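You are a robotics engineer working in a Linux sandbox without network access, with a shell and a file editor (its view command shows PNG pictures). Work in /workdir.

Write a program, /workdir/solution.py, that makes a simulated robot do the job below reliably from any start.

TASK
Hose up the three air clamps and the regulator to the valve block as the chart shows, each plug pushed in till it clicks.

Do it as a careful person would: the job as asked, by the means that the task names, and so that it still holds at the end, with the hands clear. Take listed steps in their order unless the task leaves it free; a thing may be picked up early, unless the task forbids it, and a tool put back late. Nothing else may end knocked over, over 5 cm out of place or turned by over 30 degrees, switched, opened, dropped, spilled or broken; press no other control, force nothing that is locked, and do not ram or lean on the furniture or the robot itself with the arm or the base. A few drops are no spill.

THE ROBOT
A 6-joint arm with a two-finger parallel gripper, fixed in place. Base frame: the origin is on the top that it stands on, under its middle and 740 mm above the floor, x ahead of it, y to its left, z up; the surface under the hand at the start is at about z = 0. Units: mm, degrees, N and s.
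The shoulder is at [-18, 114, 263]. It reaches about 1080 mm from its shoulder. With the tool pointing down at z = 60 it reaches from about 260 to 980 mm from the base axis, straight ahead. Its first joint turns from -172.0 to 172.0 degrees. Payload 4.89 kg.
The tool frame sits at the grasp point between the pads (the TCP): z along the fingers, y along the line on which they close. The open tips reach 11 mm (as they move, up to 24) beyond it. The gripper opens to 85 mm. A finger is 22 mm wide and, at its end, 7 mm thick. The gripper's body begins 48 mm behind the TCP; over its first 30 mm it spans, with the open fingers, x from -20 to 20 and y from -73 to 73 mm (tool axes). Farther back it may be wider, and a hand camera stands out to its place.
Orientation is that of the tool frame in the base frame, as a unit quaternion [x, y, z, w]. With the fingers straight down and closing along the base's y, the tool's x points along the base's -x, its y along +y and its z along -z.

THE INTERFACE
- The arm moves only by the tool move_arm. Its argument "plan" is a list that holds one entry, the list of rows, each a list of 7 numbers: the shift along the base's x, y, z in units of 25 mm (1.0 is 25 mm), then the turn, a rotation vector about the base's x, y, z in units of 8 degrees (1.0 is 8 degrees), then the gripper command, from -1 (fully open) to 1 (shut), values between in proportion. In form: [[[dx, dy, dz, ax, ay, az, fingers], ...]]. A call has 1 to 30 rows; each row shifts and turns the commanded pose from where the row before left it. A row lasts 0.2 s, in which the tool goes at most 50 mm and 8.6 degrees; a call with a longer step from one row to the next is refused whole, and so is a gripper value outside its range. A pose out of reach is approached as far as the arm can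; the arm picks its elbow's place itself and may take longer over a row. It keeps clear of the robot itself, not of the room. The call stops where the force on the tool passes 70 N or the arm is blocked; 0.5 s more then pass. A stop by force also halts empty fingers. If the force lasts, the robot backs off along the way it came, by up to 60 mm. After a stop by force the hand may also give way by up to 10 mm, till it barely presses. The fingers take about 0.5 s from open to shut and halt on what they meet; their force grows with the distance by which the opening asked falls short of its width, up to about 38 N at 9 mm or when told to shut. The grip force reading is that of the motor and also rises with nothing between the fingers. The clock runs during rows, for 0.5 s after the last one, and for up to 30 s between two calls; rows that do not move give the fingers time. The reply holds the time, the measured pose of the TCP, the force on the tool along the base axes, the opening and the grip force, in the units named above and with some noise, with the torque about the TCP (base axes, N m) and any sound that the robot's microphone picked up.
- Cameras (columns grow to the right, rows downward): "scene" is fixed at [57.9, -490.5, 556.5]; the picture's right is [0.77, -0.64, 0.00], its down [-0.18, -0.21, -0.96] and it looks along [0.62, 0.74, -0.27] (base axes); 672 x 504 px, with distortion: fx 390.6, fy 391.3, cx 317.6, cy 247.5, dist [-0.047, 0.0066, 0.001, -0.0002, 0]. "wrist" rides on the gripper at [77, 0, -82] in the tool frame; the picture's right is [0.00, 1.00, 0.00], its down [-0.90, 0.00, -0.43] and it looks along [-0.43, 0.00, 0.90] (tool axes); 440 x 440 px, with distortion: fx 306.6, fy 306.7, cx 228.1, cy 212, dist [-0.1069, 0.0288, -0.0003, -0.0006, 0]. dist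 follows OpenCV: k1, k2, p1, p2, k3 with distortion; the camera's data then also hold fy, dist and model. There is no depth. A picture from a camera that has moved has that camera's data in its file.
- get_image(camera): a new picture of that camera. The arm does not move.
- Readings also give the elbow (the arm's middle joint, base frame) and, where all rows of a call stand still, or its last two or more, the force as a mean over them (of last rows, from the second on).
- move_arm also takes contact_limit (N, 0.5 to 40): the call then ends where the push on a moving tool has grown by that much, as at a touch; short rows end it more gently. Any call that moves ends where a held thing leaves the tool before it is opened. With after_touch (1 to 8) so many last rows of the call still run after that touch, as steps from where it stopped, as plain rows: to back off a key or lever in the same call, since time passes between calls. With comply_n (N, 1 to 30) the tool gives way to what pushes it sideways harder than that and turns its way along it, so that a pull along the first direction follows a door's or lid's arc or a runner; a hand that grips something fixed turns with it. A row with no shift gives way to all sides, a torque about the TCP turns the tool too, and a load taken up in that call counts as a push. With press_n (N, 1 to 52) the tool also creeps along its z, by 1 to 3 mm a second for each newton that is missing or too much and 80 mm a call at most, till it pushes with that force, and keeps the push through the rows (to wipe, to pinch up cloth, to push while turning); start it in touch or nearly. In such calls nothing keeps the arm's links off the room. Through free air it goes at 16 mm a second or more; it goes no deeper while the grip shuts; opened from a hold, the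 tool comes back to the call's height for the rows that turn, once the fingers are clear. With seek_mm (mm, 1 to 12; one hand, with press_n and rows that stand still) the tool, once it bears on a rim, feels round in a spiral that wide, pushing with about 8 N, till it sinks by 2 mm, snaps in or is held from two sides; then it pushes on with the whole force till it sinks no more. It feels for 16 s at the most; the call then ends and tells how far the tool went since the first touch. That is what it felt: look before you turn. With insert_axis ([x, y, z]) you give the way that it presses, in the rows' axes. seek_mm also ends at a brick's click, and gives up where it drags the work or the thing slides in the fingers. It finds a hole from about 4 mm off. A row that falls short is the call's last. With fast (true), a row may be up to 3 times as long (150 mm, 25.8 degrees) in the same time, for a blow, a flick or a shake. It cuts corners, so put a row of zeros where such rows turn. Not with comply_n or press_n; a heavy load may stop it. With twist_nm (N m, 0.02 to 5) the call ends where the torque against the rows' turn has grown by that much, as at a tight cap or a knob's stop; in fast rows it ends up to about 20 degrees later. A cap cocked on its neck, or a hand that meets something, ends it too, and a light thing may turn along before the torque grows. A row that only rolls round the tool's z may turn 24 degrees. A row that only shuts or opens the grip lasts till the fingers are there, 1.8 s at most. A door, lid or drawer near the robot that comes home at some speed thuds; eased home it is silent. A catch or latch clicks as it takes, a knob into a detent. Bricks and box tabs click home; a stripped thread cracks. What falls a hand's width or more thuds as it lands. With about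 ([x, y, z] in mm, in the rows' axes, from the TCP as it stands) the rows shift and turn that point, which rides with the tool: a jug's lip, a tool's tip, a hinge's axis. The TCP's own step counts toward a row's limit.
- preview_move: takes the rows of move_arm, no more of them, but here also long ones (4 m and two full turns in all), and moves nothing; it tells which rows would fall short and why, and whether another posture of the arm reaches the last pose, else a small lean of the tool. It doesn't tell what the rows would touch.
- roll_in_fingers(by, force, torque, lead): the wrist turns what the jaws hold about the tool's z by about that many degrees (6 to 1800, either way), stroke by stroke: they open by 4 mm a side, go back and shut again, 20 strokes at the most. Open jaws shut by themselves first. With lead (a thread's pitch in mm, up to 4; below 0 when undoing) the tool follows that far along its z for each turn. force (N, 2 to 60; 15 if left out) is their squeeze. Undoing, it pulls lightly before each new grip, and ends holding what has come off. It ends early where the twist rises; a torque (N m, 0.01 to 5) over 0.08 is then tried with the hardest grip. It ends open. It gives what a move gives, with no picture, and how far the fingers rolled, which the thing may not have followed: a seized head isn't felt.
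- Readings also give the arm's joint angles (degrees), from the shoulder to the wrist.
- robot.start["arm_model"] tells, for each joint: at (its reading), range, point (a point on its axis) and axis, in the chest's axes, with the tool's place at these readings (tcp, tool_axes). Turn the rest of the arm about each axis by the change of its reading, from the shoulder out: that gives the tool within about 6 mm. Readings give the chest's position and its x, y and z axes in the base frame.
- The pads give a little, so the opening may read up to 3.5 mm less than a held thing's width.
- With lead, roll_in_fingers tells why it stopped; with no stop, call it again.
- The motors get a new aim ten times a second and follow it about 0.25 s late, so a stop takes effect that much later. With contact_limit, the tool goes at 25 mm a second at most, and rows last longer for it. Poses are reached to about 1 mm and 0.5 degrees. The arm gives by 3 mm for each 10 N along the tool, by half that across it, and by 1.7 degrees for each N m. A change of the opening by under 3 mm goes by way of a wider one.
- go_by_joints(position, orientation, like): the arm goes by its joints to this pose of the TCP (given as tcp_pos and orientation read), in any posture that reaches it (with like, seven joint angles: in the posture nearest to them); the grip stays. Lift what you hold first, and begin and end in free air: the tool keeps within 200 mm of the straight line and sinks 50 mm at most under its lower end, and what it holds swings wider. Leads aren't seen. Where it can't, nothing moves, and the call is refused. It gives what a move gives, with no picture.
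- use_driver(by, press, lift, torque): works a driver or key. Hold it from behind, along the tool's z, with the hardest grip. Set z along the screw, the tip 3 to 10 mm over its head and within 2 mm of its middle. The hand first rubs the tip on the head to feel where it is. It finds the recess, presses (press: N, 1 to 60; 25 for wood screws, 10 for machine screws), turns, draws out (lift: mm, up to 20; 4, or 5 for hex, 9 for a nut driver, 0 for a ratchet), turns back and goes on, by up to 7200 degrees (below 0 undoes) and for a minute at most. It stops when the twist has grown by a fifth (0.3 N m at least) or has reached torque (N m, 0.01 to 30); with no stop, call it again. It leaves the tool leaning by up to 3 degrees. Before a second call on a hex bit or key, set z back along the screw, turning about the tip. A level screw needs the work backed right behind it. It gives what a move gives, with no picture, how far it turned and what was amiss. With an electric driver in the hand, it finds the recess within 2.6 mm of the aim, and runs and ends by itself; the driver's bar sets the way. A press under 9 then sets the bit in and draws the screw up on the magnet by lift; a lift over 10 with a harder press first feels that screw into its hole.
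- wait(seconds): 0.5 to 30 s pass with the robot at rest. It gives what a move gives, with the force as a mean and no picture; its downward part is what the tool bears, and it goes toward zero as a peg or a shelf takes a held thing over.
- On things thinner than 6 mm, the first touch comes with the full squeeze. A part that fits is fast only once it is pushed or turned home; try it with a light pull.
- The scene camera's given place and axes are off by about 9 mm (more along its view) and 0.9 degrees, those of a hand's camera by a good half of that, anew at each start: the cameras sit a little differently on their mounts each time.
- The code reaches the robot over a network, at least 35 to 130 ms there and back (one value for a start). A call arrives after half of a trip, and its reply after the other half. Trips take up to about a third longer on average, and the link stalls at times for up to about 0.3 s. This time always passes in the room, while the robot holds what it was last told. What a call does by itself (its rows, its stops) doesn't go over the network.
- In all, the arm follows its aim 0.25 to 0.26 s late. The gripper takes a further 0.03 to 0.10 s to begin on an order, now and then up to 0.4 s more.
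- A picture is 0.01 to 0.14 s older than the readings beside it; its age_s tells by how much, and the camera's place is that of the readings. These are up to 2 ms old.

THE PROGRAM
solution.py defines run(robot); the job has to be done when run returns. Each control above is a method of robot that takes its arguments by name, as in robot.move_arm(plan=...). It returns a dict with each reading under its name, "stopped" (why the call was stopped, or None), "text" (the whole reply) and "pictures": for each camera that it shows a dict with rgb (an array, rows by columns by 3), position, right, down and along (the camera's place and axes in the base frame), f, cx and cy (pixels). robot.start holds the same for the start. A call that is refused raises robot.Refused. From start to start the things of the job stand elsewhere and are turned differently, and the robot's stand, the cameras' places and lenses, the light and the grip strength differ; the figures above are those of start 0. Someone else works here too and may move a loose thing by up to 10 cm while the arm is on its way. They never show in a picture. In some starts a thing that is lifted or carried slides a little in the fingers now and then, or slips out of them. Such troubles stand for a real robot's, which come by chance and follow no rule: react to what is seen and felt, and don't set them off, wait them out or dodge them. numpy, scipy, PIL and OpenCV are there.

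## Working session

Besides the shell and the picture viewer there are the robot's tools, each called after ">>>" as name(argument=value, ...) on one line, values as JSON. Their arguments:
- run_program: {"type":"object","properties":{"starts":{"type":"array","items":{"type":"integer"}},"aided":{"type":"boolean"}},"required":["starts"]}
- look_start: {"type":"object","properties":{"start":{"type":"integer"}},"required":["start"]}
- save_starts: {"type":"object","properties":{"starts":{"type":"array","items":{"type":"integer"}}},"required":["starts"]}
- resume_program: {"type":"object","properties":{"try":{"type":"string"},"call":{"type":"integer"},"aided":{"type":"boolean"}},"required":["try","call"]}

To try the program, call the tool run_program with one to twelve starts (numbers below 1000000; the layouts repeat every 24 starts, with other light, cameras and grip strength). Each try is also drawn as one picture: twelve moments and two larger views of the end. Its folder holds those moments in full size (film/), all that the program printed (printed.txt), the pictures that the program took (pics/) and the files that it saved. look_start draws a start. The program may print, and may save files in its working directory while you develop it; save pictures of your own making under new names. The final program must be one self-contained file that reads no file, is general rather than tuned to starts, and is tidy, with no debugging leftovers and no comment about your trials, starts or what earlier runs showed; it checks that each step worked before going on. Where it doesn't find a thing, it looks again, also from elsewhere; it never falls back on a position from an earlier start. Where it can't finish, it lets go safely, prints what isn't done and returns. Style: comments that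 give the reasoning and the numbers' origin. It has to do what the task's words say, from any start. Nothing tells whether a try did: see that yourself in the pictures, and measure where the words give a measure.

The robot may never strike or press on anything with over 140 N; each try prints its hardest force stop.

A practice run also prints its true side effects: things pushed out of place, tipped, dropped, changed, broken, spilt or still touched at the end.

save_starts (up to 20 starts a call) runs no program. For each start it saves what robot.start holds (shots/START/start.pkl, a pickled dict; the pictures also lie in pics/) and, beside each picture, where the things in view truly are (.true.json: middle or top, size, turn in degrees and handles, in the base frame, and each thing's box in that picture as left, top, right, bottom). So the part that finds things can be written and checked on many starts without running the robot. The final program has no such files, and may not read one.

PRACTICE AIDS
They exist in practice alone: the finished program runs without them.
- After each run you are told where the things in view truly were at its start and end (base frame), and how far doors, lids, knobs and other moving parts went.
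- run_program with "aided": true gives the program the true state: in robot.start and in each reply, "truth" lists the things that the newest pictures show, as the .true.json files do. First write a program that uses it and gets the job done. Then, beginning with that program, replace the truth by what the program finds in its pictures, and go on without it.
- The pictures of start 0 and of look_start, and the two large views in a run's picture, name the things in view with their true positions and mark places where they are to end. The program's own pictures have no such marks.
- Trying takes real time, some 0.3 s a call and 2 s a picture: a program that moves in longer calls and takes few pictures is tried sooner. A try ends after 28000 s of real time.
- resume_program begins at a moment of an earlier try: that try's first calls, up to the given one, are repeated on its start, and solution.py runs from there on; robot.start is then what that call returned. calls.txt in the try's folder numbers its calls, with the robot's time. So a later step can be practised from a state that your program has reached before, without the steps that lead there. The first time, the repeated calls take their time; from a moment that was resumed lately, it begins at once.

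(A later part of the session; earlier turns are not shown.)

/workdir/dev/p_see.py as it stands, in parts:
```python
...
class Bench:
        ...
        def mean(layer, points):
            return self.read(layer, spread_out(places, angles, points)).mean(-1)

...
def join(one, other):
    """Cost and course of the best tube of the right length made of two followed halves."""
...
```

```bash
cd /workdir/dev; cat > t_push3.py <<'E'
import re,glob,sys,numpy as np,collections
np.set_printoptions(precision=2,suppress=True,linewidth=200)
D=collections.defaultdict(list);F=collections.defaultdict(list)
for pat in sys.argv[1:]:
  for f in sorted(glob.glob(f'/workdir/runs/{pat}*/out.txt')):
    row=[]
    for l in open(f):
        if ' seen [' not in l or 'BAD' in l: continue
        m=re.search(r'dz(\S+)',l); dz=m.group(1) if m else '0'
        parts=l.strip().split(' | ')[1:]
        v=[[np.array(x.split(),float) for x in re.findall(r'\[(.*?)\]',p)] for p in parts]
        if len(parts)==1 and 'home' not in parts[0] and 'True' in parts[0]: F[dz].append(np.r_[v[0][0],v[0][-1]]); row.append(dz+'+')
        elif len(parts)==2 and parts[1].endswith('] True'): D[dz].append(np.r_[v[0][0],v[1][-1]]); row.append(dz+'s')
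        else: row.append(dz+('h' if l.strip().endswith('True') else 'X'))
    print(f[-12:-8],' '.join(sorted(row)))
for k in D: print(k,'seek',len(D[k]),np.mean(D[k],0),np.std(D[k],0)); print(k,'first',len(F[k]),np.mean(F[k],0),np.std(F[k],0))
E
python3 t_push3.py 034; python3 brief.py 034_start302 | cut -c1-230 | head -120
```

```text
t208 -0.5+ -0.5+ -0.5X -0.5s -0.5s 0.2+ 0.2+ 0.2h 0.2s 0.2s 0.9+ 0.9+ 0.9+ 0.9h 0.9s
t274 -0.5+ -0.5+ -0.5+ -0.5s 0.2+ 0.2+ 0.2+ 0.2s 0.2s 0.9+ 0.9+ 0.9+ 0.9+ 0.9s
t287 -0.5+ -0.5h -0.5h -0.5s 0.2+ 0.2s 0.2s 0.2s 0.2s 0.9+ 0.9+ 0.9h 0.9s 0.9s
t288 -0.5+ -0.5+ -0.5+ -0.5+ 0.2+ 0.2+ 0.2+ 0.2+ 0.2s 0.9+ 0.9+ 0.9+ 0.9s 0.9s
t292 -0.5+ -0.5+ -0.5+ -0.5+ -0.5s 0.2+ 0.2+ 0.2h 0.2s 0.9+ 0.9+ 0.9s 0.9s 0.9s
t296 -0.5+ -0.5h -0.5s -0.5s 0.2+ 0.2s 0.2s 0.2s 0.2s 0.9+ 0.9+ 0.9+ 0.9+ 0.9h
t299 -0.5+ -0.5+ -0.5h -0.5s 0.2+ 0.2+ 0.2+ 0.2+ 0.2X 0.2s 0.9+ 0.9+ 0.9+ 0.9+ 0.9s
t300 -0.5+ -0.5X -0.5X -0.5h -0.5h -0.5s 0.2+ 0.2+ 0.2X 0.2X 0.2h 0.2s 0.2s 0.9+ 0.9+ 0.9h 0.9s 0.9s
t302 -0.5+ -0.5+ -0.5h 0.2+ 0.2+ 0.2+ 0.2s 0.9+ 0.9+ 0.9+ 0.9+ 0.9s
t304 -0.5s -0.5s 0.9+ 0.9+
t310 -0.5+ -0.5+ -0.5h -0.5s 0.2+ 0.2+ 0.2s 0.2s 0.2s 0.9+ 0.9+ 0.9+ 0.9s 0.9s
t329 -0.5s -0.5s -0.5s -0.5s -0.5s 0.2+ 0.2h 0.2s 0.2s 0.2s 0.9+ 0.9h 0.9s 0.9s
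0.2 seek 24 [ 0.04  1.85  0.93 -0.03 17.71  0.47] [1.44 2.19 1.68 0.43 1.9  0.46]
0.2 first 25 [-0.08  7.92 -0.33 -0.1  17.68  0.14] [0.6  1.47 0.45 0.5  1.65 0.36]
-0.5 seek 17 [ 0.49  1.72  0.47 -0.17 17.63  1.18] [1.17 2.06 1.48 0.49 1.62 0.6 ]
-0.5 first 22 [-0.04  8.2  -0.1  -0.04 17.65  0.37] [0.62 1.95 0.46 0.52 1.68 0.34]
0.9 seek 17 [-0.44  1.8   0.21 -0.29 18.61 -0.41] [1.13 1.81 1.11 0.68 2.01 0.76]
0.9 first 34 [-0.15  7.99 -0.92 -0.16 17.67 -0.44] [0.75 1.79 0.52 0.59 2.04 0.4 ]
== 034_start302

#0 s421 hose [y(436,-117,-12), y(482,-126,-11)] 2; 
#1 s320 hose [b(298,-74,-20), b(344,-91,-22)] 2; 
#2 s-187 hose [r(-246,-119,-26), r(-212,-136,-22)] 1; 
#3 s-86 hose [b(-122,-62,-28), b(-80,-78,-28)] 2; 
#4 s16 hose [y(0,-140,8), y(46,-134,8)] 2; #5 1A b(107,-85,13); 
#8 s146 mate (b(146,-56,-34), 31, 8) 104; 
#9 s218 hose [y(232,-77,0), y(208,-84,28)]X1 3 wedge 7.5 f4 wedge 7.0 f6 pick y(208,-84,25) [body! a-6 l45 o23 c6.7] h7.2 f1 w16.8 move lay [304. -76.] -6 4.0; 
#11 s224 hose [y(235,-72,4), y(314,-70,-4)] 4 level h4.6 w18.2 pick y(304,-73,-2,z14) [body a-5 l45 y-10 r0 o35 z7 c0.7] h1.0 f2 w17.1 ORANGE OPEN r0 False| False on [-0.3 25.4 2.7] False home True; 
#15 s146 LOST 11 mate (b(146,-56,-34), 37, 7) 110 pick b(146,-58,-34) [body a-6 l45 o30 c0.0] h0.9 f1 w17.2 ORANGE CLOSE r0 OK; 
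#18 s320 hose [b(382,-29,-10)] 1; 
#19 s260 hose [b(382,-29,-10)] 1 pick b(382,-30,-9) [body a-6 l45 o30 c4.0] h0.4 f1 w17.2 move lay [422. -45.] -13 7.0; 
#21 s380 hose [b(423,-43,-21)] 2; 
#22 s320 hose [b(423,-43,-22)] 2 pick b(423,-44,-20) [body a-6 l45 o30 c4.0] h0.4 f1 w17.4 move lay [383. -51.] -8 12.1; #24 3A b(395,-36,-18); 
#27 s290 mate 60; 
#28 s230 mate 80; 
#29 s350 mate 60; 
#30 s290 mate 60; 
#31 s230 mate 80; 
#32 s350 mate 60; 
#33 s290 mate 60; 
#34 s230 mate 80; 
#35 s350 mate 60; 
#36 s421 hose [y(436,-117,-11), y(482,-125,-13)] 2 pick y(437,-117,-10) [body a-5 l45 y-20 r0 o39 e[-2. -3.] c4.0] h1.0 f1 w18.2 move lay [ 412. -101.] 2 0.3; #38 3B y(414,-98,-17); 
#41 s326 mate (y(390,-112,-58), 54, 11) (y(330,-46,-32), 58, 15) (y(236,-28,19), 54, 9) 123; 
#42 s266 mate (y(390,-111,-57), 66, 11) (y(330,-46,-31), 70, 16) (y(236,-28,18), 66, 9) 134; 
#43 s386 mate (y(390,-112,-57), 69, 11) (y(330,-46,-32), 74, 15) (y(236,-28,19), 69, 9) 138; 
#44 s326 mate (y(390,-112,-58), 55, 10) (y(330,-46,-31), 58, 15) (y(235,-28,19), 54, 10) 124; 
#45 s266 mate (y(390,-111,-58), 66, 11) (y(330,-46,-31), 70, 15) (y(236,-28,18), 66, 9) 134; 
#46 s386 mate (y(390,-112,-57), 70, 11) (y(330,-46,-32), 74, 15) (y(235,-28,19), 69, 9) 138; 
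#47 s326 mate (y(389,-112,-56), 54, 11) (y(330,-46,-32), 59, 15) (y(236,-28,19), 54, 9) 124; 
#48 s266 mate (y(390,-112,-58), 66, 11) (y(330,-46,-31), 69, 15) (y(236,-28,18), 66, 9) 134; 
#49 s386 mate (y(390,-112,-57), 70, 11) (y(330,-46,-32), 74, 15) (y(236,-28,19), 69, 9) 138; #50 2B y(47,-134,8); 
#53 s34 mate (y(-3,-110,57), 38, 7) (y(235,-29,25|0.84), 42, 13) (y(328,-47,-25|0.71), 43, 14) 85; 
#54 s94 mate (y(-4,-110,56), 37, 7) (y(388,-112,-58|0.85), 41, 13) (y(330,-46,-28|0.80), 44, 16) (y(237,-29,11|0.79), 45, 13) 108; 
#55 s-26 mate (y(-3,-110,56), 20, 8) (y(237,-29,20), 23, 14) 89; #56 GREEN OPEN y(-2,-110,56); #59 2A b(-80,-79,-28); 
#62 s-2 mate (b(-50,-78,46), 29, 9) 100 pick b(-49,-78,45) [body a-6 l45 o30 e[-23. 0.] c3.2] h9.1 f3 w13.9 move; 
#64 s58 mate (b(-50,-79,48|0.83), 29, 9) 100 pick b(-49,-80,49) [body a-6 l45 o30 e[-8. -3.] x[-8. -7.] c2.4] h14.3 f4 w30.3 MISS move; 
#67 s-62 mate (b(-40,-70,43), 28, 8) 100 pick b(-40,-70,44) [body a-5 l45 y-10 r0 o35 e[-23. -15.] c9.6] h1.7 f2 w15.9 GREEN CLOSE r0 False| True; 
#71 s-187 hose [r(-246,-119,-26), r(-212,-136,-22)] 1 pick r(-212,-136,-22) [body a-6 l45 o30 c0.0] h0.4 f2 w17.4 P r0 False| True; #75 REGULATOR OUT r(-170,-98,52); 
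#78 s360; 
#79 s150; 
#80 s-80; 
#81 s146; 
#82 s218 hose [y(331,-46,-31), y(236,-28,16)]X0 1 legs 33.0 21.0 pick y(329,-47,-32) [body a-5 l45 y10 r0 o35 e[5. 2.] x[9. 2.] c2.0] h6.3 f6 w0.1 MISS move stopped [330. -53. 20.] [ 2. -5. -2.]; 
#85 s243 hose [y(292,-42,-17), y(220,-37,20)]X0 2 legs 34.0 18.0 pick y(293,-42,-17) [body a-6 l45 o30 slant e[ 25. -29.] x[ 29. -29.] c3.6] h6.6 f8 w0.0 MISS move; 
#88 s275 hose [y(273,-36,-9), y(184,-51,32)]X0 1 legs 26.0 15.0 pick y(272,-37,-7) [body a-11 l45 y-10 r0 o35 e[-4. 1.] x[-12. 1.] c6.5] h0.2 f9 w0.0 MISS move stopped [262. -48. 20.] [-3. -1. -1.]; 
#91 s247 hose [y(308,-46,-26|0.74), y(186,-52,33)]X0 3 legs 20.0 12.0 options [body a-12 l45 o30 e[ 6. -1.] c15.9] [tube a-195 l10 y-16 r0.0 o26 c15.2] swing 5 5 100.0 14.2 4.9 pick y(186,-52,33) [tube a-195 l10 y-16 r0.0 o26 c6.9
#93 s201 hose [y(270,-134,-10), y(232,-136,28)]X0 2 legs 20.0 6.0 options [body! a8 l45 o23 c14.0] [tube a-123 l35 y2 r0.0 o26 z8 e[12. -2.] x[0. 0.] c16.8] swing 5 0 30.0 3.1 4.3 pick y(232,-136,28) [tube a-165 l10 y-14 r0.0 o26 
#95 s314 hose [y(268,-150,-10|0.74), y(249,-157,15)]X0 2 options [body! a8 l45 o23 c15.1] [tube a-74 l35 y-1 r0.0 o26 z12 e[12. -2.] x[0. 0.] c15.9] swing -3 0 30.0 3.3 4.3 pick y(249,-157,15) [tube a-166 l10 y-14 r0.0 o26 c4.3] h
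#97 s254 hose [y(271,-159,-2|0.71), y(255,-177,15|0.84)]X0 1 options [body! a8 l45 o23 z7 c12.6] [tube a-63 l35 y-7 r0.0 o26 z10 e[12. -2.] x[0. 0.] c15.4] swing -5 -20 0.0 3.9 4.1 pick y(255,-177,15|0.84) [tube a-163 l10 y-17 r0.
#99 s235 hose [y(254,-173,8|0.82)] 1; 
#100 s275 hose [y(254,-172,5|0.83)] 1 options [body! a8 l45 o23 e[-11. -6.] x[-23. -6.] c18.4] [tube a-116 l35 y-16 r0.0 o26 c12.4] pick y(254,-172,5|0.83) [tube a-116 l35 y-16 r0.0 o26 c12.4] h0.4 f1 w5.1 move lay [334. -92.] -7 
#102 s255 hose [y(328,-89,-26), y(306,-83,4)]X0 4 options [body! a8 l45 o23 c13.1] [tube a-144 l35 y11 r0.0 o26 z7 e[ 8. -2.] x[0. 0.] c16.8] wedge 0.2 f5 wedge 0.1 f4 pick y(328,-90,-28) [body! a8 l45 o23 c13.1] h0.9 f1 w17.1 mov
#104 s183 hose [y(254,-178,-168|0.71)] 4; 
#105 s417 hose [y(277,-145,-40), y(241,-147,28,z19)]X0 2 legs 36.0 6.0 options [body! a-8 l35 o23 z7 e[-4. -2.] c14.0] [tube a-60 l35 y-80 r0.0 o26 c13.8] pick y(241,-147,28,z19) [tube a-60 l35 y-80 r0.0 o26 c13.8] h1.0 f1 w5.1 mo
#107 s179 hose [y(274,-149,-20|0.85), y(206,-159,62,z19|0.80)]X0 1 legs 23.0 6.0 pick y(275,-149,-20) [body a4 l10 o26 c9.8] h1.0 f2 w16.8 move lay [ 114. -197.] 12 6.2 stopped [ 162. -177. 37.] [2. 4. 1.]; 
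#109 s179 hose [y(180,-204,-10), y(171,-163,54)] 1 legs 31.0 40.0 options [body! a-8 l35 o23 e[47. 35.] c16.7] [tube a-92 l10 y-8 r0.0 o26 z11 e[8. 9.] x[0. 0.] c16.2] pick y(171,-163,54) [tube a-92 l10 y-8 r0.0 o26 z11 e[8. 9.] x
#111 s273 hose [y(356,-134,-11), y(287,-186,-32|0.83)]X0 3 pick y(357,-134,-9) [body a-14 l35 o24 c7.3] h1.3 f1 w16.9 move lay [ 236. -198.] 27 9.1; 
#113 s351 hose [y(277,-189,-35|0.84), y(228,-193,35)]X0 4 wedge 16.2 f5 wedge 10.1 f1 pick y(229,-190,40) [body! a-8 l35 o23 e[-0. -6.] x[-12. -18.] c9.0] h10.0 f1 w23.2 MISS move; 
#116 s264 hose [y(276,-180,-32|0.83), y(217,-193,47)]X0 2 pick y(218,-191,47) [body a-10 l10 y-10 r0 o35 e[11. -2.] x[ 19. -18.] c9.2] h4.2 f8 w15.6 move lay [ 345. -177.] 12 3.2; 
#118 s376 hose [y(344,-170,8), y(338,-205,-59)]X0 3 pick y(337,-206,-59) [body a-5 l45 y-10 r0 o35 e[-1. 4.] c1.9] h1.1 f1 w15.2 carry stopped row 6: the force on the tool changed by as much a [323. -44. 54.] lay [386. -85.] 1 5.0
#121 s290 mate 60; 
#122 s230 mate 60; 
#123 s350 mate 60; 
#124 s290 mate 60; 
#125 s230 mate 60; 
#126 s350 mate 60; 
#127 s290 mate 60; 
#128 s230 mate 60; 
#129 s350 mate 60; 
#130 s326 mate (y(359,-29,-10), 26, 11) (y(432,-80,-102), 53, 36) (y(371,-54,-37|0.84), 18, 6) 92; 
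#131 s266 mate (y(359,-28,-10), 25, 10) (y(432,-80,-102), 53, 37) (y(371,-54,-37|0.85), 18, 6) 92; 
#132 s386 mate (y(359,-28,-11), 25, 10) (y(432,-80,-102), 50, 34) (y(371,-54,-37|0.85), 18, 6) 92 wedge 5.6 f3 wedge 5.0 f5 pick y(372,-56,-39) [body! a-6 l45 o23 c9.1] h5.6 f1 w17.0 move lay [ 419. -166.] -71 3.0; #134 WHITE OPEN
#137 s360; 
#138 s150; 
#139 s-80; 
#140 s146; 
#141 s218 hose [y(332,-37,2), y(430,-85,-100)] 1; 
#142 s158 hose [y(332,-37,2), y(430,-85,-100)] 1 legs 23.0 6.0 pick y(427,-85,-99) [body a-5 l45 y10 r0 o35 e[-0. 4.] c1.9] h0.5 f4 w15.4 carry stopped row 8: the force on the tool changed by as much a [322. -43. 52.]; 
#145 s391 hose [y(324,-64,14), y(286,-76,72)]X0 1 legs 39.0 55.0 options [body a1 l45 o30 z7 e[ 5. -7.] x[13. -7.] c18.3] None pick y(324,-65,11) [body a1 l45 o30 z7 e[ 5. -7.] x[13. -7.] c18.3] h2.0 f1 w15.3 move lay [ 524. -160.
#147 s402 hose [y(400,-132,-36|0.70), y(332,-130,28)]X0 1 legs 28.0 13.0 pick y(332,-128,29) [body a-10 l25 y-10 r0 o35 c6.4] h1.0 f1 w14.9 move lay [404. -50.] 7 8.2; 
#149 s362 hose [y(402,-54,4), y(398,-92,-64)]X0 2 legs 48.0 19.0 level h10.6 w15.3STOP stopped in row 3: the held thing left the tool; the commanded pose is pick y(402,-55,0) [body a-5 l45 y-10 r0 o35 z7 e[-4. 1.] c1.9] h5.8 f5 w1
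#151 s469 hose [y(405,-57,-8), y(390,-92,-74|0.79)]X0 2 legs 48.0 18.0 level h4.3 w15.2 pick y(404,-59,-10) [body a-6 l45 o30 z7 e[-4. 1.] c1.2] h0.7 f2 w14.9 carry stopped row 6: the force on the tool changed by as much a [322. -
#154 s397 hose [y(320,-70,-1), y(398,-110,-94|0.69)] 1 legs 22.0 12.0 pick y(398,-110,-96) [body a-6 l45 o26 e[ 4. -4.] c2.4] h0.8 f1 w15.3 carry stopped row 7: the force on the tool changed by as much a [326. -42. 50.]; 
#157 s335 hose [y(328,-65,3), y(291,-78,68)]X1 2 legs 43.0 36.0 pick y(292,-78,68) [body a-16 l10 o30 e[25. 7.] x[45. -1.] c9.8] h15.5 f4 w29.9 MISS move; 
#160 s429 hose [y(298,-86,4), y(262,-100,74|0.85)]X1 2 legs 32.0 36.0 options [body! a-16 l25 o23 e[ -2. -20.] c13.8] [tube a-84 l10 y-343 r0.0 o26 z13 c14.7] wedge 0.8 f2 wedge 0.6 f4 pick y(262,-100,74|0.82) [body! a-16 l25 o23 
#162 s379 hose [y(396,-56,-53), y(334,-50,31)]X0 2 legs 38.0 25.0 options [body a8 l45 o30 e[30. -8.] x[42. -8.] c14.9] None pick y(394,-56,-54) [body a8 l45 o30 e[30. -8.] x[42. -8.] c14.9] h23.3 f6 w0.0 MISS move; 
#165 s300 hose [y(267,-31,16), y(387,-53,-86)] 1 legs 23.0 17.0 pick y(382,-53,-87) [body a-5 l45 y10 r0 o35 x[-4. 4.] c2.7] h13.6 f6 w35.1 MISS move stopped [377. -54. 15.] [ 3. -0. 3.]; 
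#168 s461 hose [y(267,-31,16), y(386,-52,-86)] 1 legs 23.0 17.0 options [body a-5 l45 y-10 r0 o35 slant e[ -5. -21.] x[ -5. -25.] c19.1] [tube a-202 l10 y18 r0.0 o26 z12 e[-13. -9.] x[0. 0.] c19.3] pick y(268,-32,18) [body a-5 l45
#171 s345 hose [y(272,-30,17), y(387,-53,-85)] 1 legs 21.0 15.0 pick y(383,-53,-86) [body a-5 l45 y10 r0 o35 x[-4. 4.] c6.7] h14.2 f5 w34.2 MISS move stopped [376. -58. 16.] [ 2. -1. 3.]; 
#174 s327 hose [y(272,-30,17), y(387,-52,-86)] 1 legs 22.0 18.0 pick y(383,-53,-86) [body a-8 l35 y20 r0 o39 x[-4. 4.] c9.6] h8.0 f7 w15.4 move lay [323. -52.] 7 14.8 stopped [324. -58. 34.] [-1. -1. -4.]; 
#176 s367 hose [y(332,-41,0), y(294,-62,70|0.82)]X1 3 legs 53.0 59.0 options [body a-10 l25 o30 e[39. 5.] x[59. 5.] c12.6] None pick y(295,-62,74) [body a-10 l25 o30 e[39. 5.] x[59. 5.] c12.6] h29.4 f1 w0.0 MISS move hooked [339. 
#180 s412 hose [y(332,-41,0), y(294,-62,70|0.81)]X1 3 legs 49.0 53.0 options [body a-6 l45 o30 e[-0. -4.] x[ 8. -4.] c17.2] None pick y(332,-41,-2) [body a-6 l45 o30 e[-0. -4.] x[ 8. -4.] c17.2] h0.9 f1 w17.0 move; 
#182 s358 hose [y(334,-38,0), y(296,-62,71|0.83)]X1 3 legs 47.0 41.0 options [body! a-10 l25 o23 z7 e[37. 7.] x[57. 7.] c12.8] None wedge 14.9 f9 wedge 14.1 f11 pick y(297,-62,68) [body! a-10 l25 o23 z7 e[37. 7.] x[57. 7.] c12.8] 
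#186 s467 hose [y(342,-27,-5|0.79), y(295,-53,70|0.82)]X0 3 legs 59.0 37.0 options [body a-16 l25 y-10 r0 o35 e[31. 14.] x[51. 6.] c13.7] [tube a-64 l10 y14 r0.0 o26 z10 e[ 4. -0.] x[0. 0.] c15.0] pick y(297,-52,70) [body a-16 l25
#189 s290 mate 60; 
#190 s230 mate 60; 
#191 s350 mate 60; 
#192 s290 mate 60; 
#193 s230 mate 60; 
#194 s350 mate 60; 
#195 s290 mate 60; 
#196 s230 mate 60; 
#197 s350 mate 60; 
#198 s360 reseat 10 1.5 True ['thud, thud', 'snap'] 13 reseat 13 1.5 True ['thud, thud', 'snap'] 13; 
#199 s360; 
#200 s150; 
#201 s-80 Not done: 1B to ORANGE OPEN, 3A to WHITE CLOSE RESULT 11 3291.0 ['thud, thud'] ; 
```

```bash
cd /workdir/dev; cat tops.py; sed -n '/^#11 /,/^#18/p' ../runs/034_start302/out.txt | cut -c1-330; python3 tops.py 034_start302 11,15,18,24,27,121
```

```text
from ev import *
# usage: RUN i,i,i RUN i,i ... : chosen events side by side
ims=[]; A=sys.argv[1:]
while A:
    run,idx=A[:2]; A=A[2:]; l=events(run)
    for i in map(int,idx.split(',')):
        e=l['ev'][i]; v=e[1][0] if isinstance(e[1],list) else e[1]
        im=np.clip(v.rgb*(100/np.median(v.rgb))**0.7,0,255).astype(np.uint8)
        im=cv2.resize(im[20:330,65:375],(340,340),interpolation=cv2.INTER_CUBIC) if e[0]=='top' else cv2.resize(im,(340,340),interpolation=cv2.INTER_AREA)
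        cv2.putText(im,f'{run[9:]}:{i} {e[0]}',(5,333),0,0.5,(255,255,255),1); ims.append(im)
grid(ims,min(5,len(ims)),'/workdir/dev/m1.png')
#11 c119 t179 survey 224
  hose [y(235,-72,4|0.98), y(314,-70,-4|0.93)] 4
  level h4.6 w18.2  pick y(304,-73,-2,z14|1.00) [body a-5 l45 y-10 r0 o35 z7 e[0. 0.] c0.7] h1.0 f2 w17.1  
STOP None True [234.  763.3  70.3] [243. 763.  71.] [57.5, 62.4, 0.0, 51.9, 89.2, 57.8, 49.9]
STOP None True [234.9 763.1  70.9] [243. 763.  71.] [57.6, 62.1, 0.0, 52.3, 89.8, 58.1, 50.4]
  ORANGE OPEN r0 seen [2.5 7. ] 0 s0.96 f0.9 dz-0.5 | [0.8 5.  0.6] False | [-0.2 24.1  1.9] False on [-0.3 25.4  2.7] False home True
#15 c175 t282 survey 146 LOST 11
  mate (b(146,-56,-34|0.98), 37, 7) 110
  pick b(146,-58,-34|1.00) [body a-6 l45 y0 r0 o30 e[0. 0.] c0.0] h0.9 f1 w17.2  
  ORANGE CLOSE r0 seen [0.8 1.8] -4 s0.96 f0.4 dz0.9 | [-1.3 10.9 -0.6] False on [-1.1 18.5 -0.2] True
#18 c209 t345 survey 320
```

View /workdir/dev/m1.png

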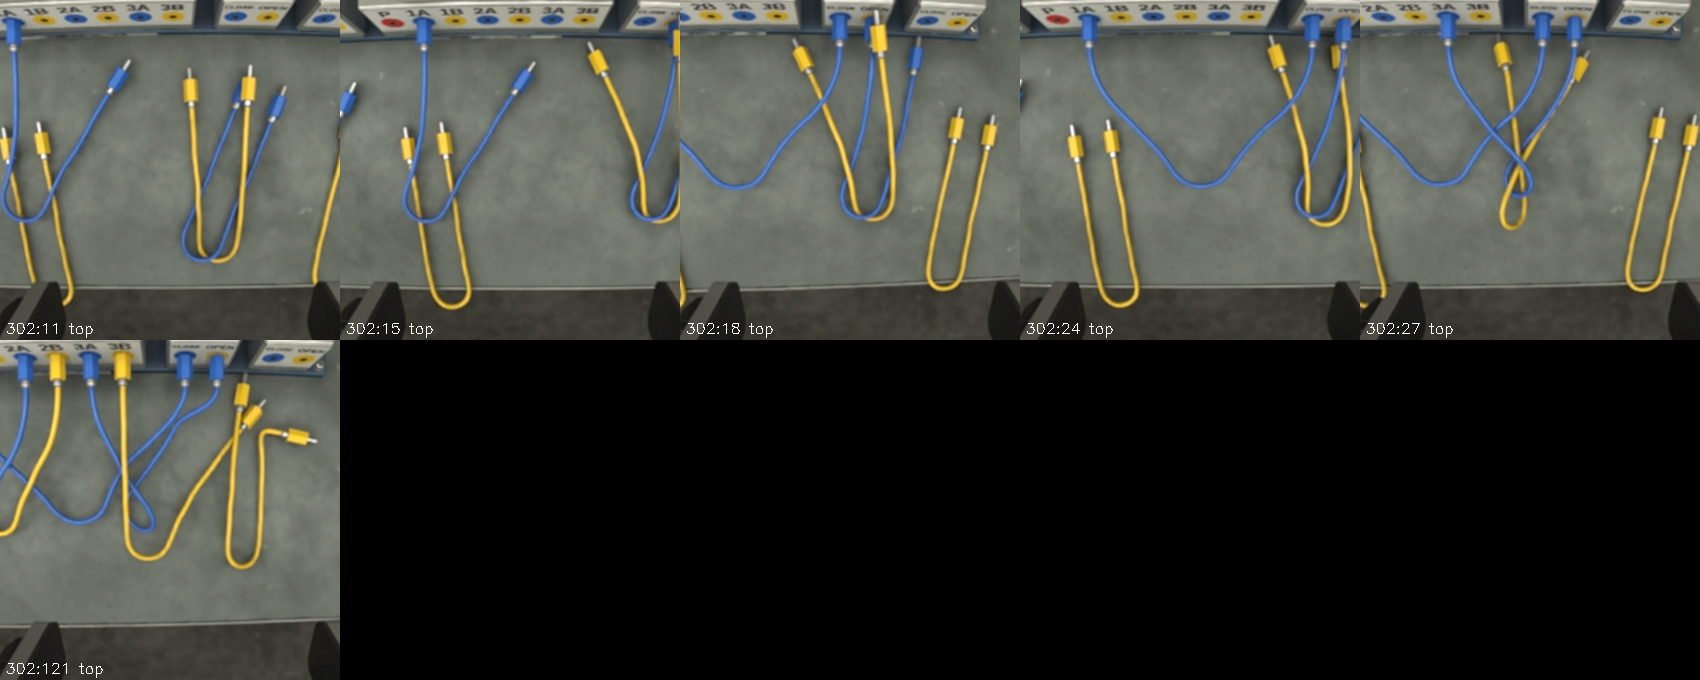

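```bash
cd /workdir/dev; cat ev.py; python3 tops.py 034_start302 10,12,13,14,17; cat p_see.py
```

```text
from data import *
from p_job import *
import os
def events(run):
    d=(glob.glob(f'/workdir/runs/{run}/log.pkl')+glob.glob(f'/workdir/runs/{run}*/log.pkl'))[0]; l=pickle.load(open(d,'rb'))
    if os.path.isdir(d[:-7]+'ev'):
        class Lazy:
            def __len__(s): return len(os.listdir(d[:-7]+'ev'))
            def __getitem__(s,i):
                if i>=len(s): raise IndexError
                return pickle.load(open(d[:-7]+f'ev/{i}.pkl','rb'))
        l['ev']=Lazy()
    return l
if __name__=='__main__':
    ims=[]; A=sys.argv[1:]
    while A:
        run,kinds,lo,hi=A[:4]; A=A[4:]
        l=events(run); kinds=kinds.split(','); n=len(l['ev']); lo=int(lo); hi=int(hi)
        if lo<0: lo+=n; hi+=n
        for i,e in enumerate(l['ev']):
            if lo<=i<hi and (e[0] in kinds or kinds==['all']):
                v=e[1][0] if isinstance(e[1],list) else e[1]
                im=v.rgb.copy(); im=np.clip(im*(100/np.median(im))**0.7,0,255).astype(np.uint8)
                if e[0]=='top': im=cv2.resize(im[20:330,65:375],(380,380),interpolation=cv2.INTER_CUBIC)
                else: im=cv2.resize(im,(380,380),interpolation=cv2.INTER_AREA)
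                cv2.putText(im,f'{run[-2:]}:{i} {e[0]}',(5,372),0,0.55,(255,255,255),1); ims.append(im)
        print(run,' '.join(f"{i}{e[0][:2]}" for i,e in enumerate(l['ev']) if lo<=i<hi))
    grid(ims[:20],min(5,len(ims)) if len(ims)>8 or len(ims)==5 else min(4,len(ims)),'/workdir/dev/m1.png')
from p_setup import *  #DEV


def read_diagram(view, rail, strength):
    """Pairs of port indices that the chart's diagram joins in lines of at least this strength, or None.

    The diagram has the ports in the rail's order and gives each hose a level run of its own,
    so the runs' ends, counted from the left, are the ports.
    """
    # The chart leans back by 25 degrees from an edge 200 mm behind the ports and 180 mm up.
    us, slope = np.arange(-190, 420), np.arange(330, 40, -1)[:, None]
    sheet = rail.at(us, 200 + slope * np.sin(np.radians(25)), 180 + slope * np.cos(np.radians(25)))
    ends = []
    for colour, tint in view.tints.items():
        inked = cv2.dilate((view.sample(tint, sheet) > strength).astype(np.uint8), np.ones((3, 1)))
        # Coloured fringes of the lettering are short, lines that cross cut gaps of up to 10 mm into
        # a run, and the legend's swatches are 25 mm long.
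        for step, length in [(cv2.MORPH_OPEN, 11), (cv2.MORPH_CLOSE, 21), (cv2.MORPH_OPEN, 61)]:
            inked = cv2.morphologyEx(inked, step, np.ones((1, length)))
        for left, top, width, height, _ in cv2.connectedComponentsWithStats(inked)[2][1:]:
            if height < 16 and left > 0:
                ends += [(left, top, colour), (left + width, top, colour)]
    ends.sort()
    if [colour for _, _, colour in ends] != list(PORT_COLOUR):
        return None
    pairs = [(i, j) for j in range(len(ends)) for i in range(j) if ends[i][1:] == ends[j][1:]]
    return sorted(pairs) if 2 * len(pairs) == len(PORTS) else None


def read_chart(arm, rail):
    """The pairs of ports that are to be joined. The whole diagram is in view from 180 mm back on."""
    for u, n, z, lean in [(110, -180, 470, 90), (110, -230, 480, 85), (90, -200, 440, 90), (110, -190, 420, 80),
                          (80, -240, 430, 85), (150, -200, 400, 100), (100, -170, 520, 80)]:
        pose = camera_pose(rail.at(u, n, z), rail.yaw, lean)
        if arm.reaches(pose):
            arm.go(pose, opening=85, rest=1)
            view = arm.look()
            for strength in (0.45, 0.6, 0.35, 0.75):
                pairs = read_diagram(view, rail, strength)
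                if pairs:
                    return pairs
    raise GiveUp("the chart could not be read")


# A plug, measured along its axis from the middle of its hexagonal body (mm).
HEX_HALF_LENGTH, HEX_HALF_WIDTH, STEM_TIP, TUBE_START = 14.0, 8.5, 29.0, -21.0
AXIS_HEIGHT = 7.4  # of a plug that lies on a flat
TUBE_LENGTH, TUBE_RADIUS = 422.0, 4.0


def flat(degrees):
    """Unit vectors on the bench (u, n) for headings counted from n towards -u, as yaw counts."""
    return np.stack([-np.sin(np.radians(degrees)), np.cos(np.radians(degrees))], -1)


def patch(along, across):
    return np.array([(a, b) for a in along for b in across], float)


def spread_out(places, angles, points):
    """Points given as (along, across) for things at these places and headings."""
    ahead, right = flat(np.asarray(angles))[..., None, :], flat(np.asarray(angles) - 90)[..., None, :]
    return np.asarray(places)[..., None, :] + points[:, :1] * ahead + points[:, 1:] * right


class Plug:
    def __init__(self, colour, place, angle, height=AXIS_HEIGHT, score=1.0):
        self.colour, self.place, self.angle = colour, np.array(place, float), wrap(angle)
        self.height, self.score = height, score

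    def at(self, along, across=0.0):
        return self.place + along * flat(self.angle) + across * flat(self.angle - 90)

    def __repr__(self):  #DEV
        return f"{self.colour[0]}({self.place[0]:.0f},{self.place[1]:.0f},{self.angle:.0f}{'' if self.height == AXIS_HEIGHT else f',z{self.height:.0f}'}|{self.score:.2f})"  #DEV


class Bench:
    """Pictures laid flat at one height, one cell a millimetre, in (u, n).

    Of three pictures from different places the middle value is kept. That shows what lies at this
    height and drops the hoses that hang above it, since they shift from picture to picture.
    """

    BODY = patch(np.linspace(-12, 12, 9), np.linspace(-6.5, 6.5, 5))
    ENDS = patch((-18, -17, 17, 18), np.linspace(-7, 7, 5))
    FLANKS = patch(np.linspace(-10, 10, 5), (-11.5, 11.5))
    TUBE = patch(np.linspace(-36, -24, 5), (-1, 1))
    STEM = patch(np.linspace(21, 33, 5), (-1, 1))

    def __init__(self, rail, views, height=AXIS_HEIGHT):
        self.view = views[0]  #DEV
        self.rail, self.height, self.eye = rail, height, rail.local(views[0].at)
        rim = rail.local(views[0].on_plane([(0, 0), (439, 0), (0, 439), (439, 439)], rail.at(0, 0, height)))[:, :2]
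        self.corner = np.maximum(rim.min(0), (-480, -440)).round()
        far = np.maximum(np.minimum(rim.max(0), (700, 20)), self.corner + 50)
        us, ns = np.arange(self.corner[0], far[0]), np.arange(self.corner[1], far[1])
        maps = [view.project(rail.at(us, ns[:, None], height)).astype(np.float32) for view in views]
        layers = []
        for view, pixels in zip(views, maps):
            tint = {colour: cv2.remap(tint, pixels, None, cv2.INTER_LINEAR) for colour, tint in view.tints.items()}
            # The rail's base plate is blue too. Its lip stands 10 mm out and is far darker than a hose.
            bright = cv2.remap(view.rgb.max(2), pixels, None, cv2.INTER_LINEAR)
            tint["blue"][(ns[:, None] > -14) & (bright < 1.15 * np.median(view.rgb.max(2)))] = 0
            layers.append([tint[colour] for colour in COLOURS])
        # Where blue meets yellow the blur leaves a grey seam, which is closed here.
        covered = [cv2.morphologyEx(np.max(layer, 0), cv2.MORPH_CLOSE, np.ones((5, 5))) for layer in layers]
        self.any, self.always = np.median(covered, 0), np.min(covered, 0)
        # What is covered in every picture may have any colour that shows there in one of them.
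        self.tint = dict(zip(COLOURS, np.maximum(np.median(layers, 0), 0.8 * np.max(layers, 0) * self.always)))
        self.first = np.max(layers[0], 0)  # everything in the first picture, at whatever height
        self.lying = np.max(layers, 1).min(0)
        # The open fingers fill the lower corners, give or take the camera's seat.
        clear = np.ones(views[0].rgb.shape[:2], np.float32)
        clear[235:, :160] = clear[235:, 300:] = clear[390:] = 0
        self.seen = cv2.remap(clear, maps[0], None, cv2.INTER_LINEAR)

    def read(self, layer, points):
        cells = (np.asarray(points) - self.corner).astype(np.float32)
        values = cv2.remap(layer, cells.reshape(-1, cells.shape[-2], 2), None, cv2.INTER_LINEAR)
        return values.reshape(cells.shape[:-1])

    def in_line(self, places, height, new_height):
        """Where the first picture's lines of sight through places at one height pass another."""
        return self.eye[:2] + (places - self.eye[:2]) * (self.eye[2] - new_height) / (self.eye[2] - height)

    def plug_scores(self, colour, places, angles):
        """How like a plug the picture is there: a filled body, cut off at both ends by bare metal,
        with tube behind it and none ahead. Where another hose hides the body it counts half."""
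        own = self.tint[colour]

        def mean(layer, points):
            return self.read(layer, spread_out(places, angles, points)).mean(-1)

        return (0.5 * mean(own, self.BODY) + 0.5 * mean(self.any, self.BODY) - 0.5 * mean(own, self.ENDS)
                - 0.15 * mean(own, self.FLANKS) + 0.2 * (mean(own, self.TUBE) - mean(own, self.STEM) - 1))

    def refine(self, plug, steps=(2, 1, 0.5, 0.25)):
        offsets = np.array([(u, n, a) for u in (-1, 0, 1) for n in (-1, 0, 1) for a in (-3, 0, 3)], float)
        state = np.r_[plug.place, plug.angle]
        for step in np.repeat(steps, 3):
            trials = state + step * offsets
            scores = self.plug_scores(plug.colour, trials[:, :2], trials[:, 2])
            state = trials[scores.argmax()]
        return Plug(plug.colour, state[:2], state[2], self.height, scores.max())

    def plugs(self, colour, near=None):
        """The plugs of this colour at this height, or only those round a given place. Half hidden
        ones score 0.7 or more, tubes that cross 0.65 at most."""
        thick = (cv2.blur(self.any, (13, 13)) > 0.7) & (cv2.blur(self.tint[colour], (13, 13)) > 0.5)
        places = np.argwhere(thick[::3, ::3])[:, ::-1] * 3 + self.corner
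        places = places[(places[:, 1] < -18) & (near is None or np.linalg.norm(places - near, axis=1) < 16)]
        if not len(places):
            return []
        angles = np.arange(0, 360, 12.0)
        scores = np.array([self.plug_scores(colour, places, np.full(len(places), angle)) for angle in angles])
        found, best = [], scores.max(0)
        while best.max() > 0.45:
            k = best.argmax()
            plug = self.refine(Plug(colour, places[k], angles[scores[:, k].argmax()]))
            best[np.linalg.norm(places - places[k], axis=1) < 12] = 0
            if plug.score > 0.68 and all(np.linalg.norm(plug.place - other.place) > 14 for other in found):
                found.append(plug)
        return found

    def sharpness(self, plug):
        """The share of the plug's outline that all pictures fill: near 1 only at its true height."""
        outline = patch(np.linspace(-13, 13, 9), np.linspace(-7.5, 7.5, 9))
        return self.read(self.always, spread_out(plug.place, plug.angle, outline)).mean()

    def follow(self, colour, start, angle, reach=TUBE_LENGTH / 2 + 50):
        """Ways from a tube's end to a little past its middle: for each 5 mm step of a beam search,
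        the places, headings, costs and parents.

        Bare bench costs much, a stretch hidden by another hose or a finger little. The hoses keep
        their U, so a bend is dear in a leg and cheap in the middle. Its cost has a cap, since a
        loop that stands on edge looks like a hairpin.
        """
        own = cv2.blur(self.tint[colour], (3, 3))
        gain = 2 * own + (1 - own) * np.maximum(1.6 * self.any, 1.2 * (1 - self.seen))
        turns = np.array([-75, -45, -26, -15, -8, -3, 0, 3, 8, 15, 26, 45, 75.0])
        places = spread_out(start, angle, patch([0], (-4, -2, 0, 2, 4)))
        angles, costs, steps = np.full(5, float(angle)), np.zeros(5), []
        for length in np.arange(5, reach, 5):
            bend = (turns / 16) ** 2 if length < TUBE_LENGTH / 2 - 45 else (turns / 40) ** 2
            new_angles = angles[:, None] + turns
            new_places = places[:, None] + 5 * flat(new_angles)
            new_costs = (costs[:, None] + np.minimum(bend, 2 + abs(turns) / 20) + 2 - self.read(gain, new_places)).ravel()
            new_angles, new_places = new_angles.ravel(), new_places.reshape(-1, 2)
            order = np.argsort(new_costs)[:3000]
            cells = np.c_[new_places[order] // 2.5, new_angles[order] % 360 // 12] @ [1e7, 1e3, 1]
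            keep = order[np.sort(np.unique(cells, return_index=True)[1])][:600]
            places, angles, costs = new_places[keep], new_angles[keep], new_costs[keep]
            steps.append((places, angles, costs, keep // len(turns)))
        return steps


def way_to(steps, last, index):
    """Places, 5 mm apart, along the followed way that ends in this state."""
    way = []
    for places, _, _, parents in steps[last::-1]:
        way.insert(0, places[index])
        index = parents[index]
    return np.array(way)


def join(one, other):
    """Cost and course of the best tube of the right length made of two followed halves."""
    middle = int(TUBE_LENGTH / 10)
    near = range(middle - 9, len(other))
    # With the root of its cost as a further coordinate, the nearest state is the cheapest to join.
    states = np.vstack([np.c_[other[k][0] / 3, -3 * flat(other[k][1]),
                              np.sqrt(other[k][2] + ((5 * (middle + k + 2) - TUBE_LENGTH) / 14) ** 2)] for k in near])
    origins = [(k, i) for k in near for i in range(len(other[k][0]))]
    places, angles, costs, _ = one[middle]
    gaps, partners = cKDTree(states).query(np.c_[places / 3, 3 * flat(angles), 0 * costs])
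    best = np.argmin(costs + gaps ** 2)
    return costs[best] + gaps[best] ** 2, np.vstack([way_to(one, middle, best), way_to(other, *origins[partners[best]])[::-1]])


def cheapest_pairing(costs, left):
    """Total cost and pairs of the best pairing. An end may stay single (its mate is out of sight)
    at about the cost of a tube that is badly hidden."""
    if not left:
        return 0.0, []
    first, rest = left[0], left[1:]
    total, pairs = cheapest_pairing(costs, rest)
    options = [(total + 20, pairs)]
    for mate in rest:
        total, pairs = cheapest_pairing(costs, [k for k in rest if k != mate])
        options.append((total + costs[first, mate], pairs + [(first, mate)]))
    return min(options)
```

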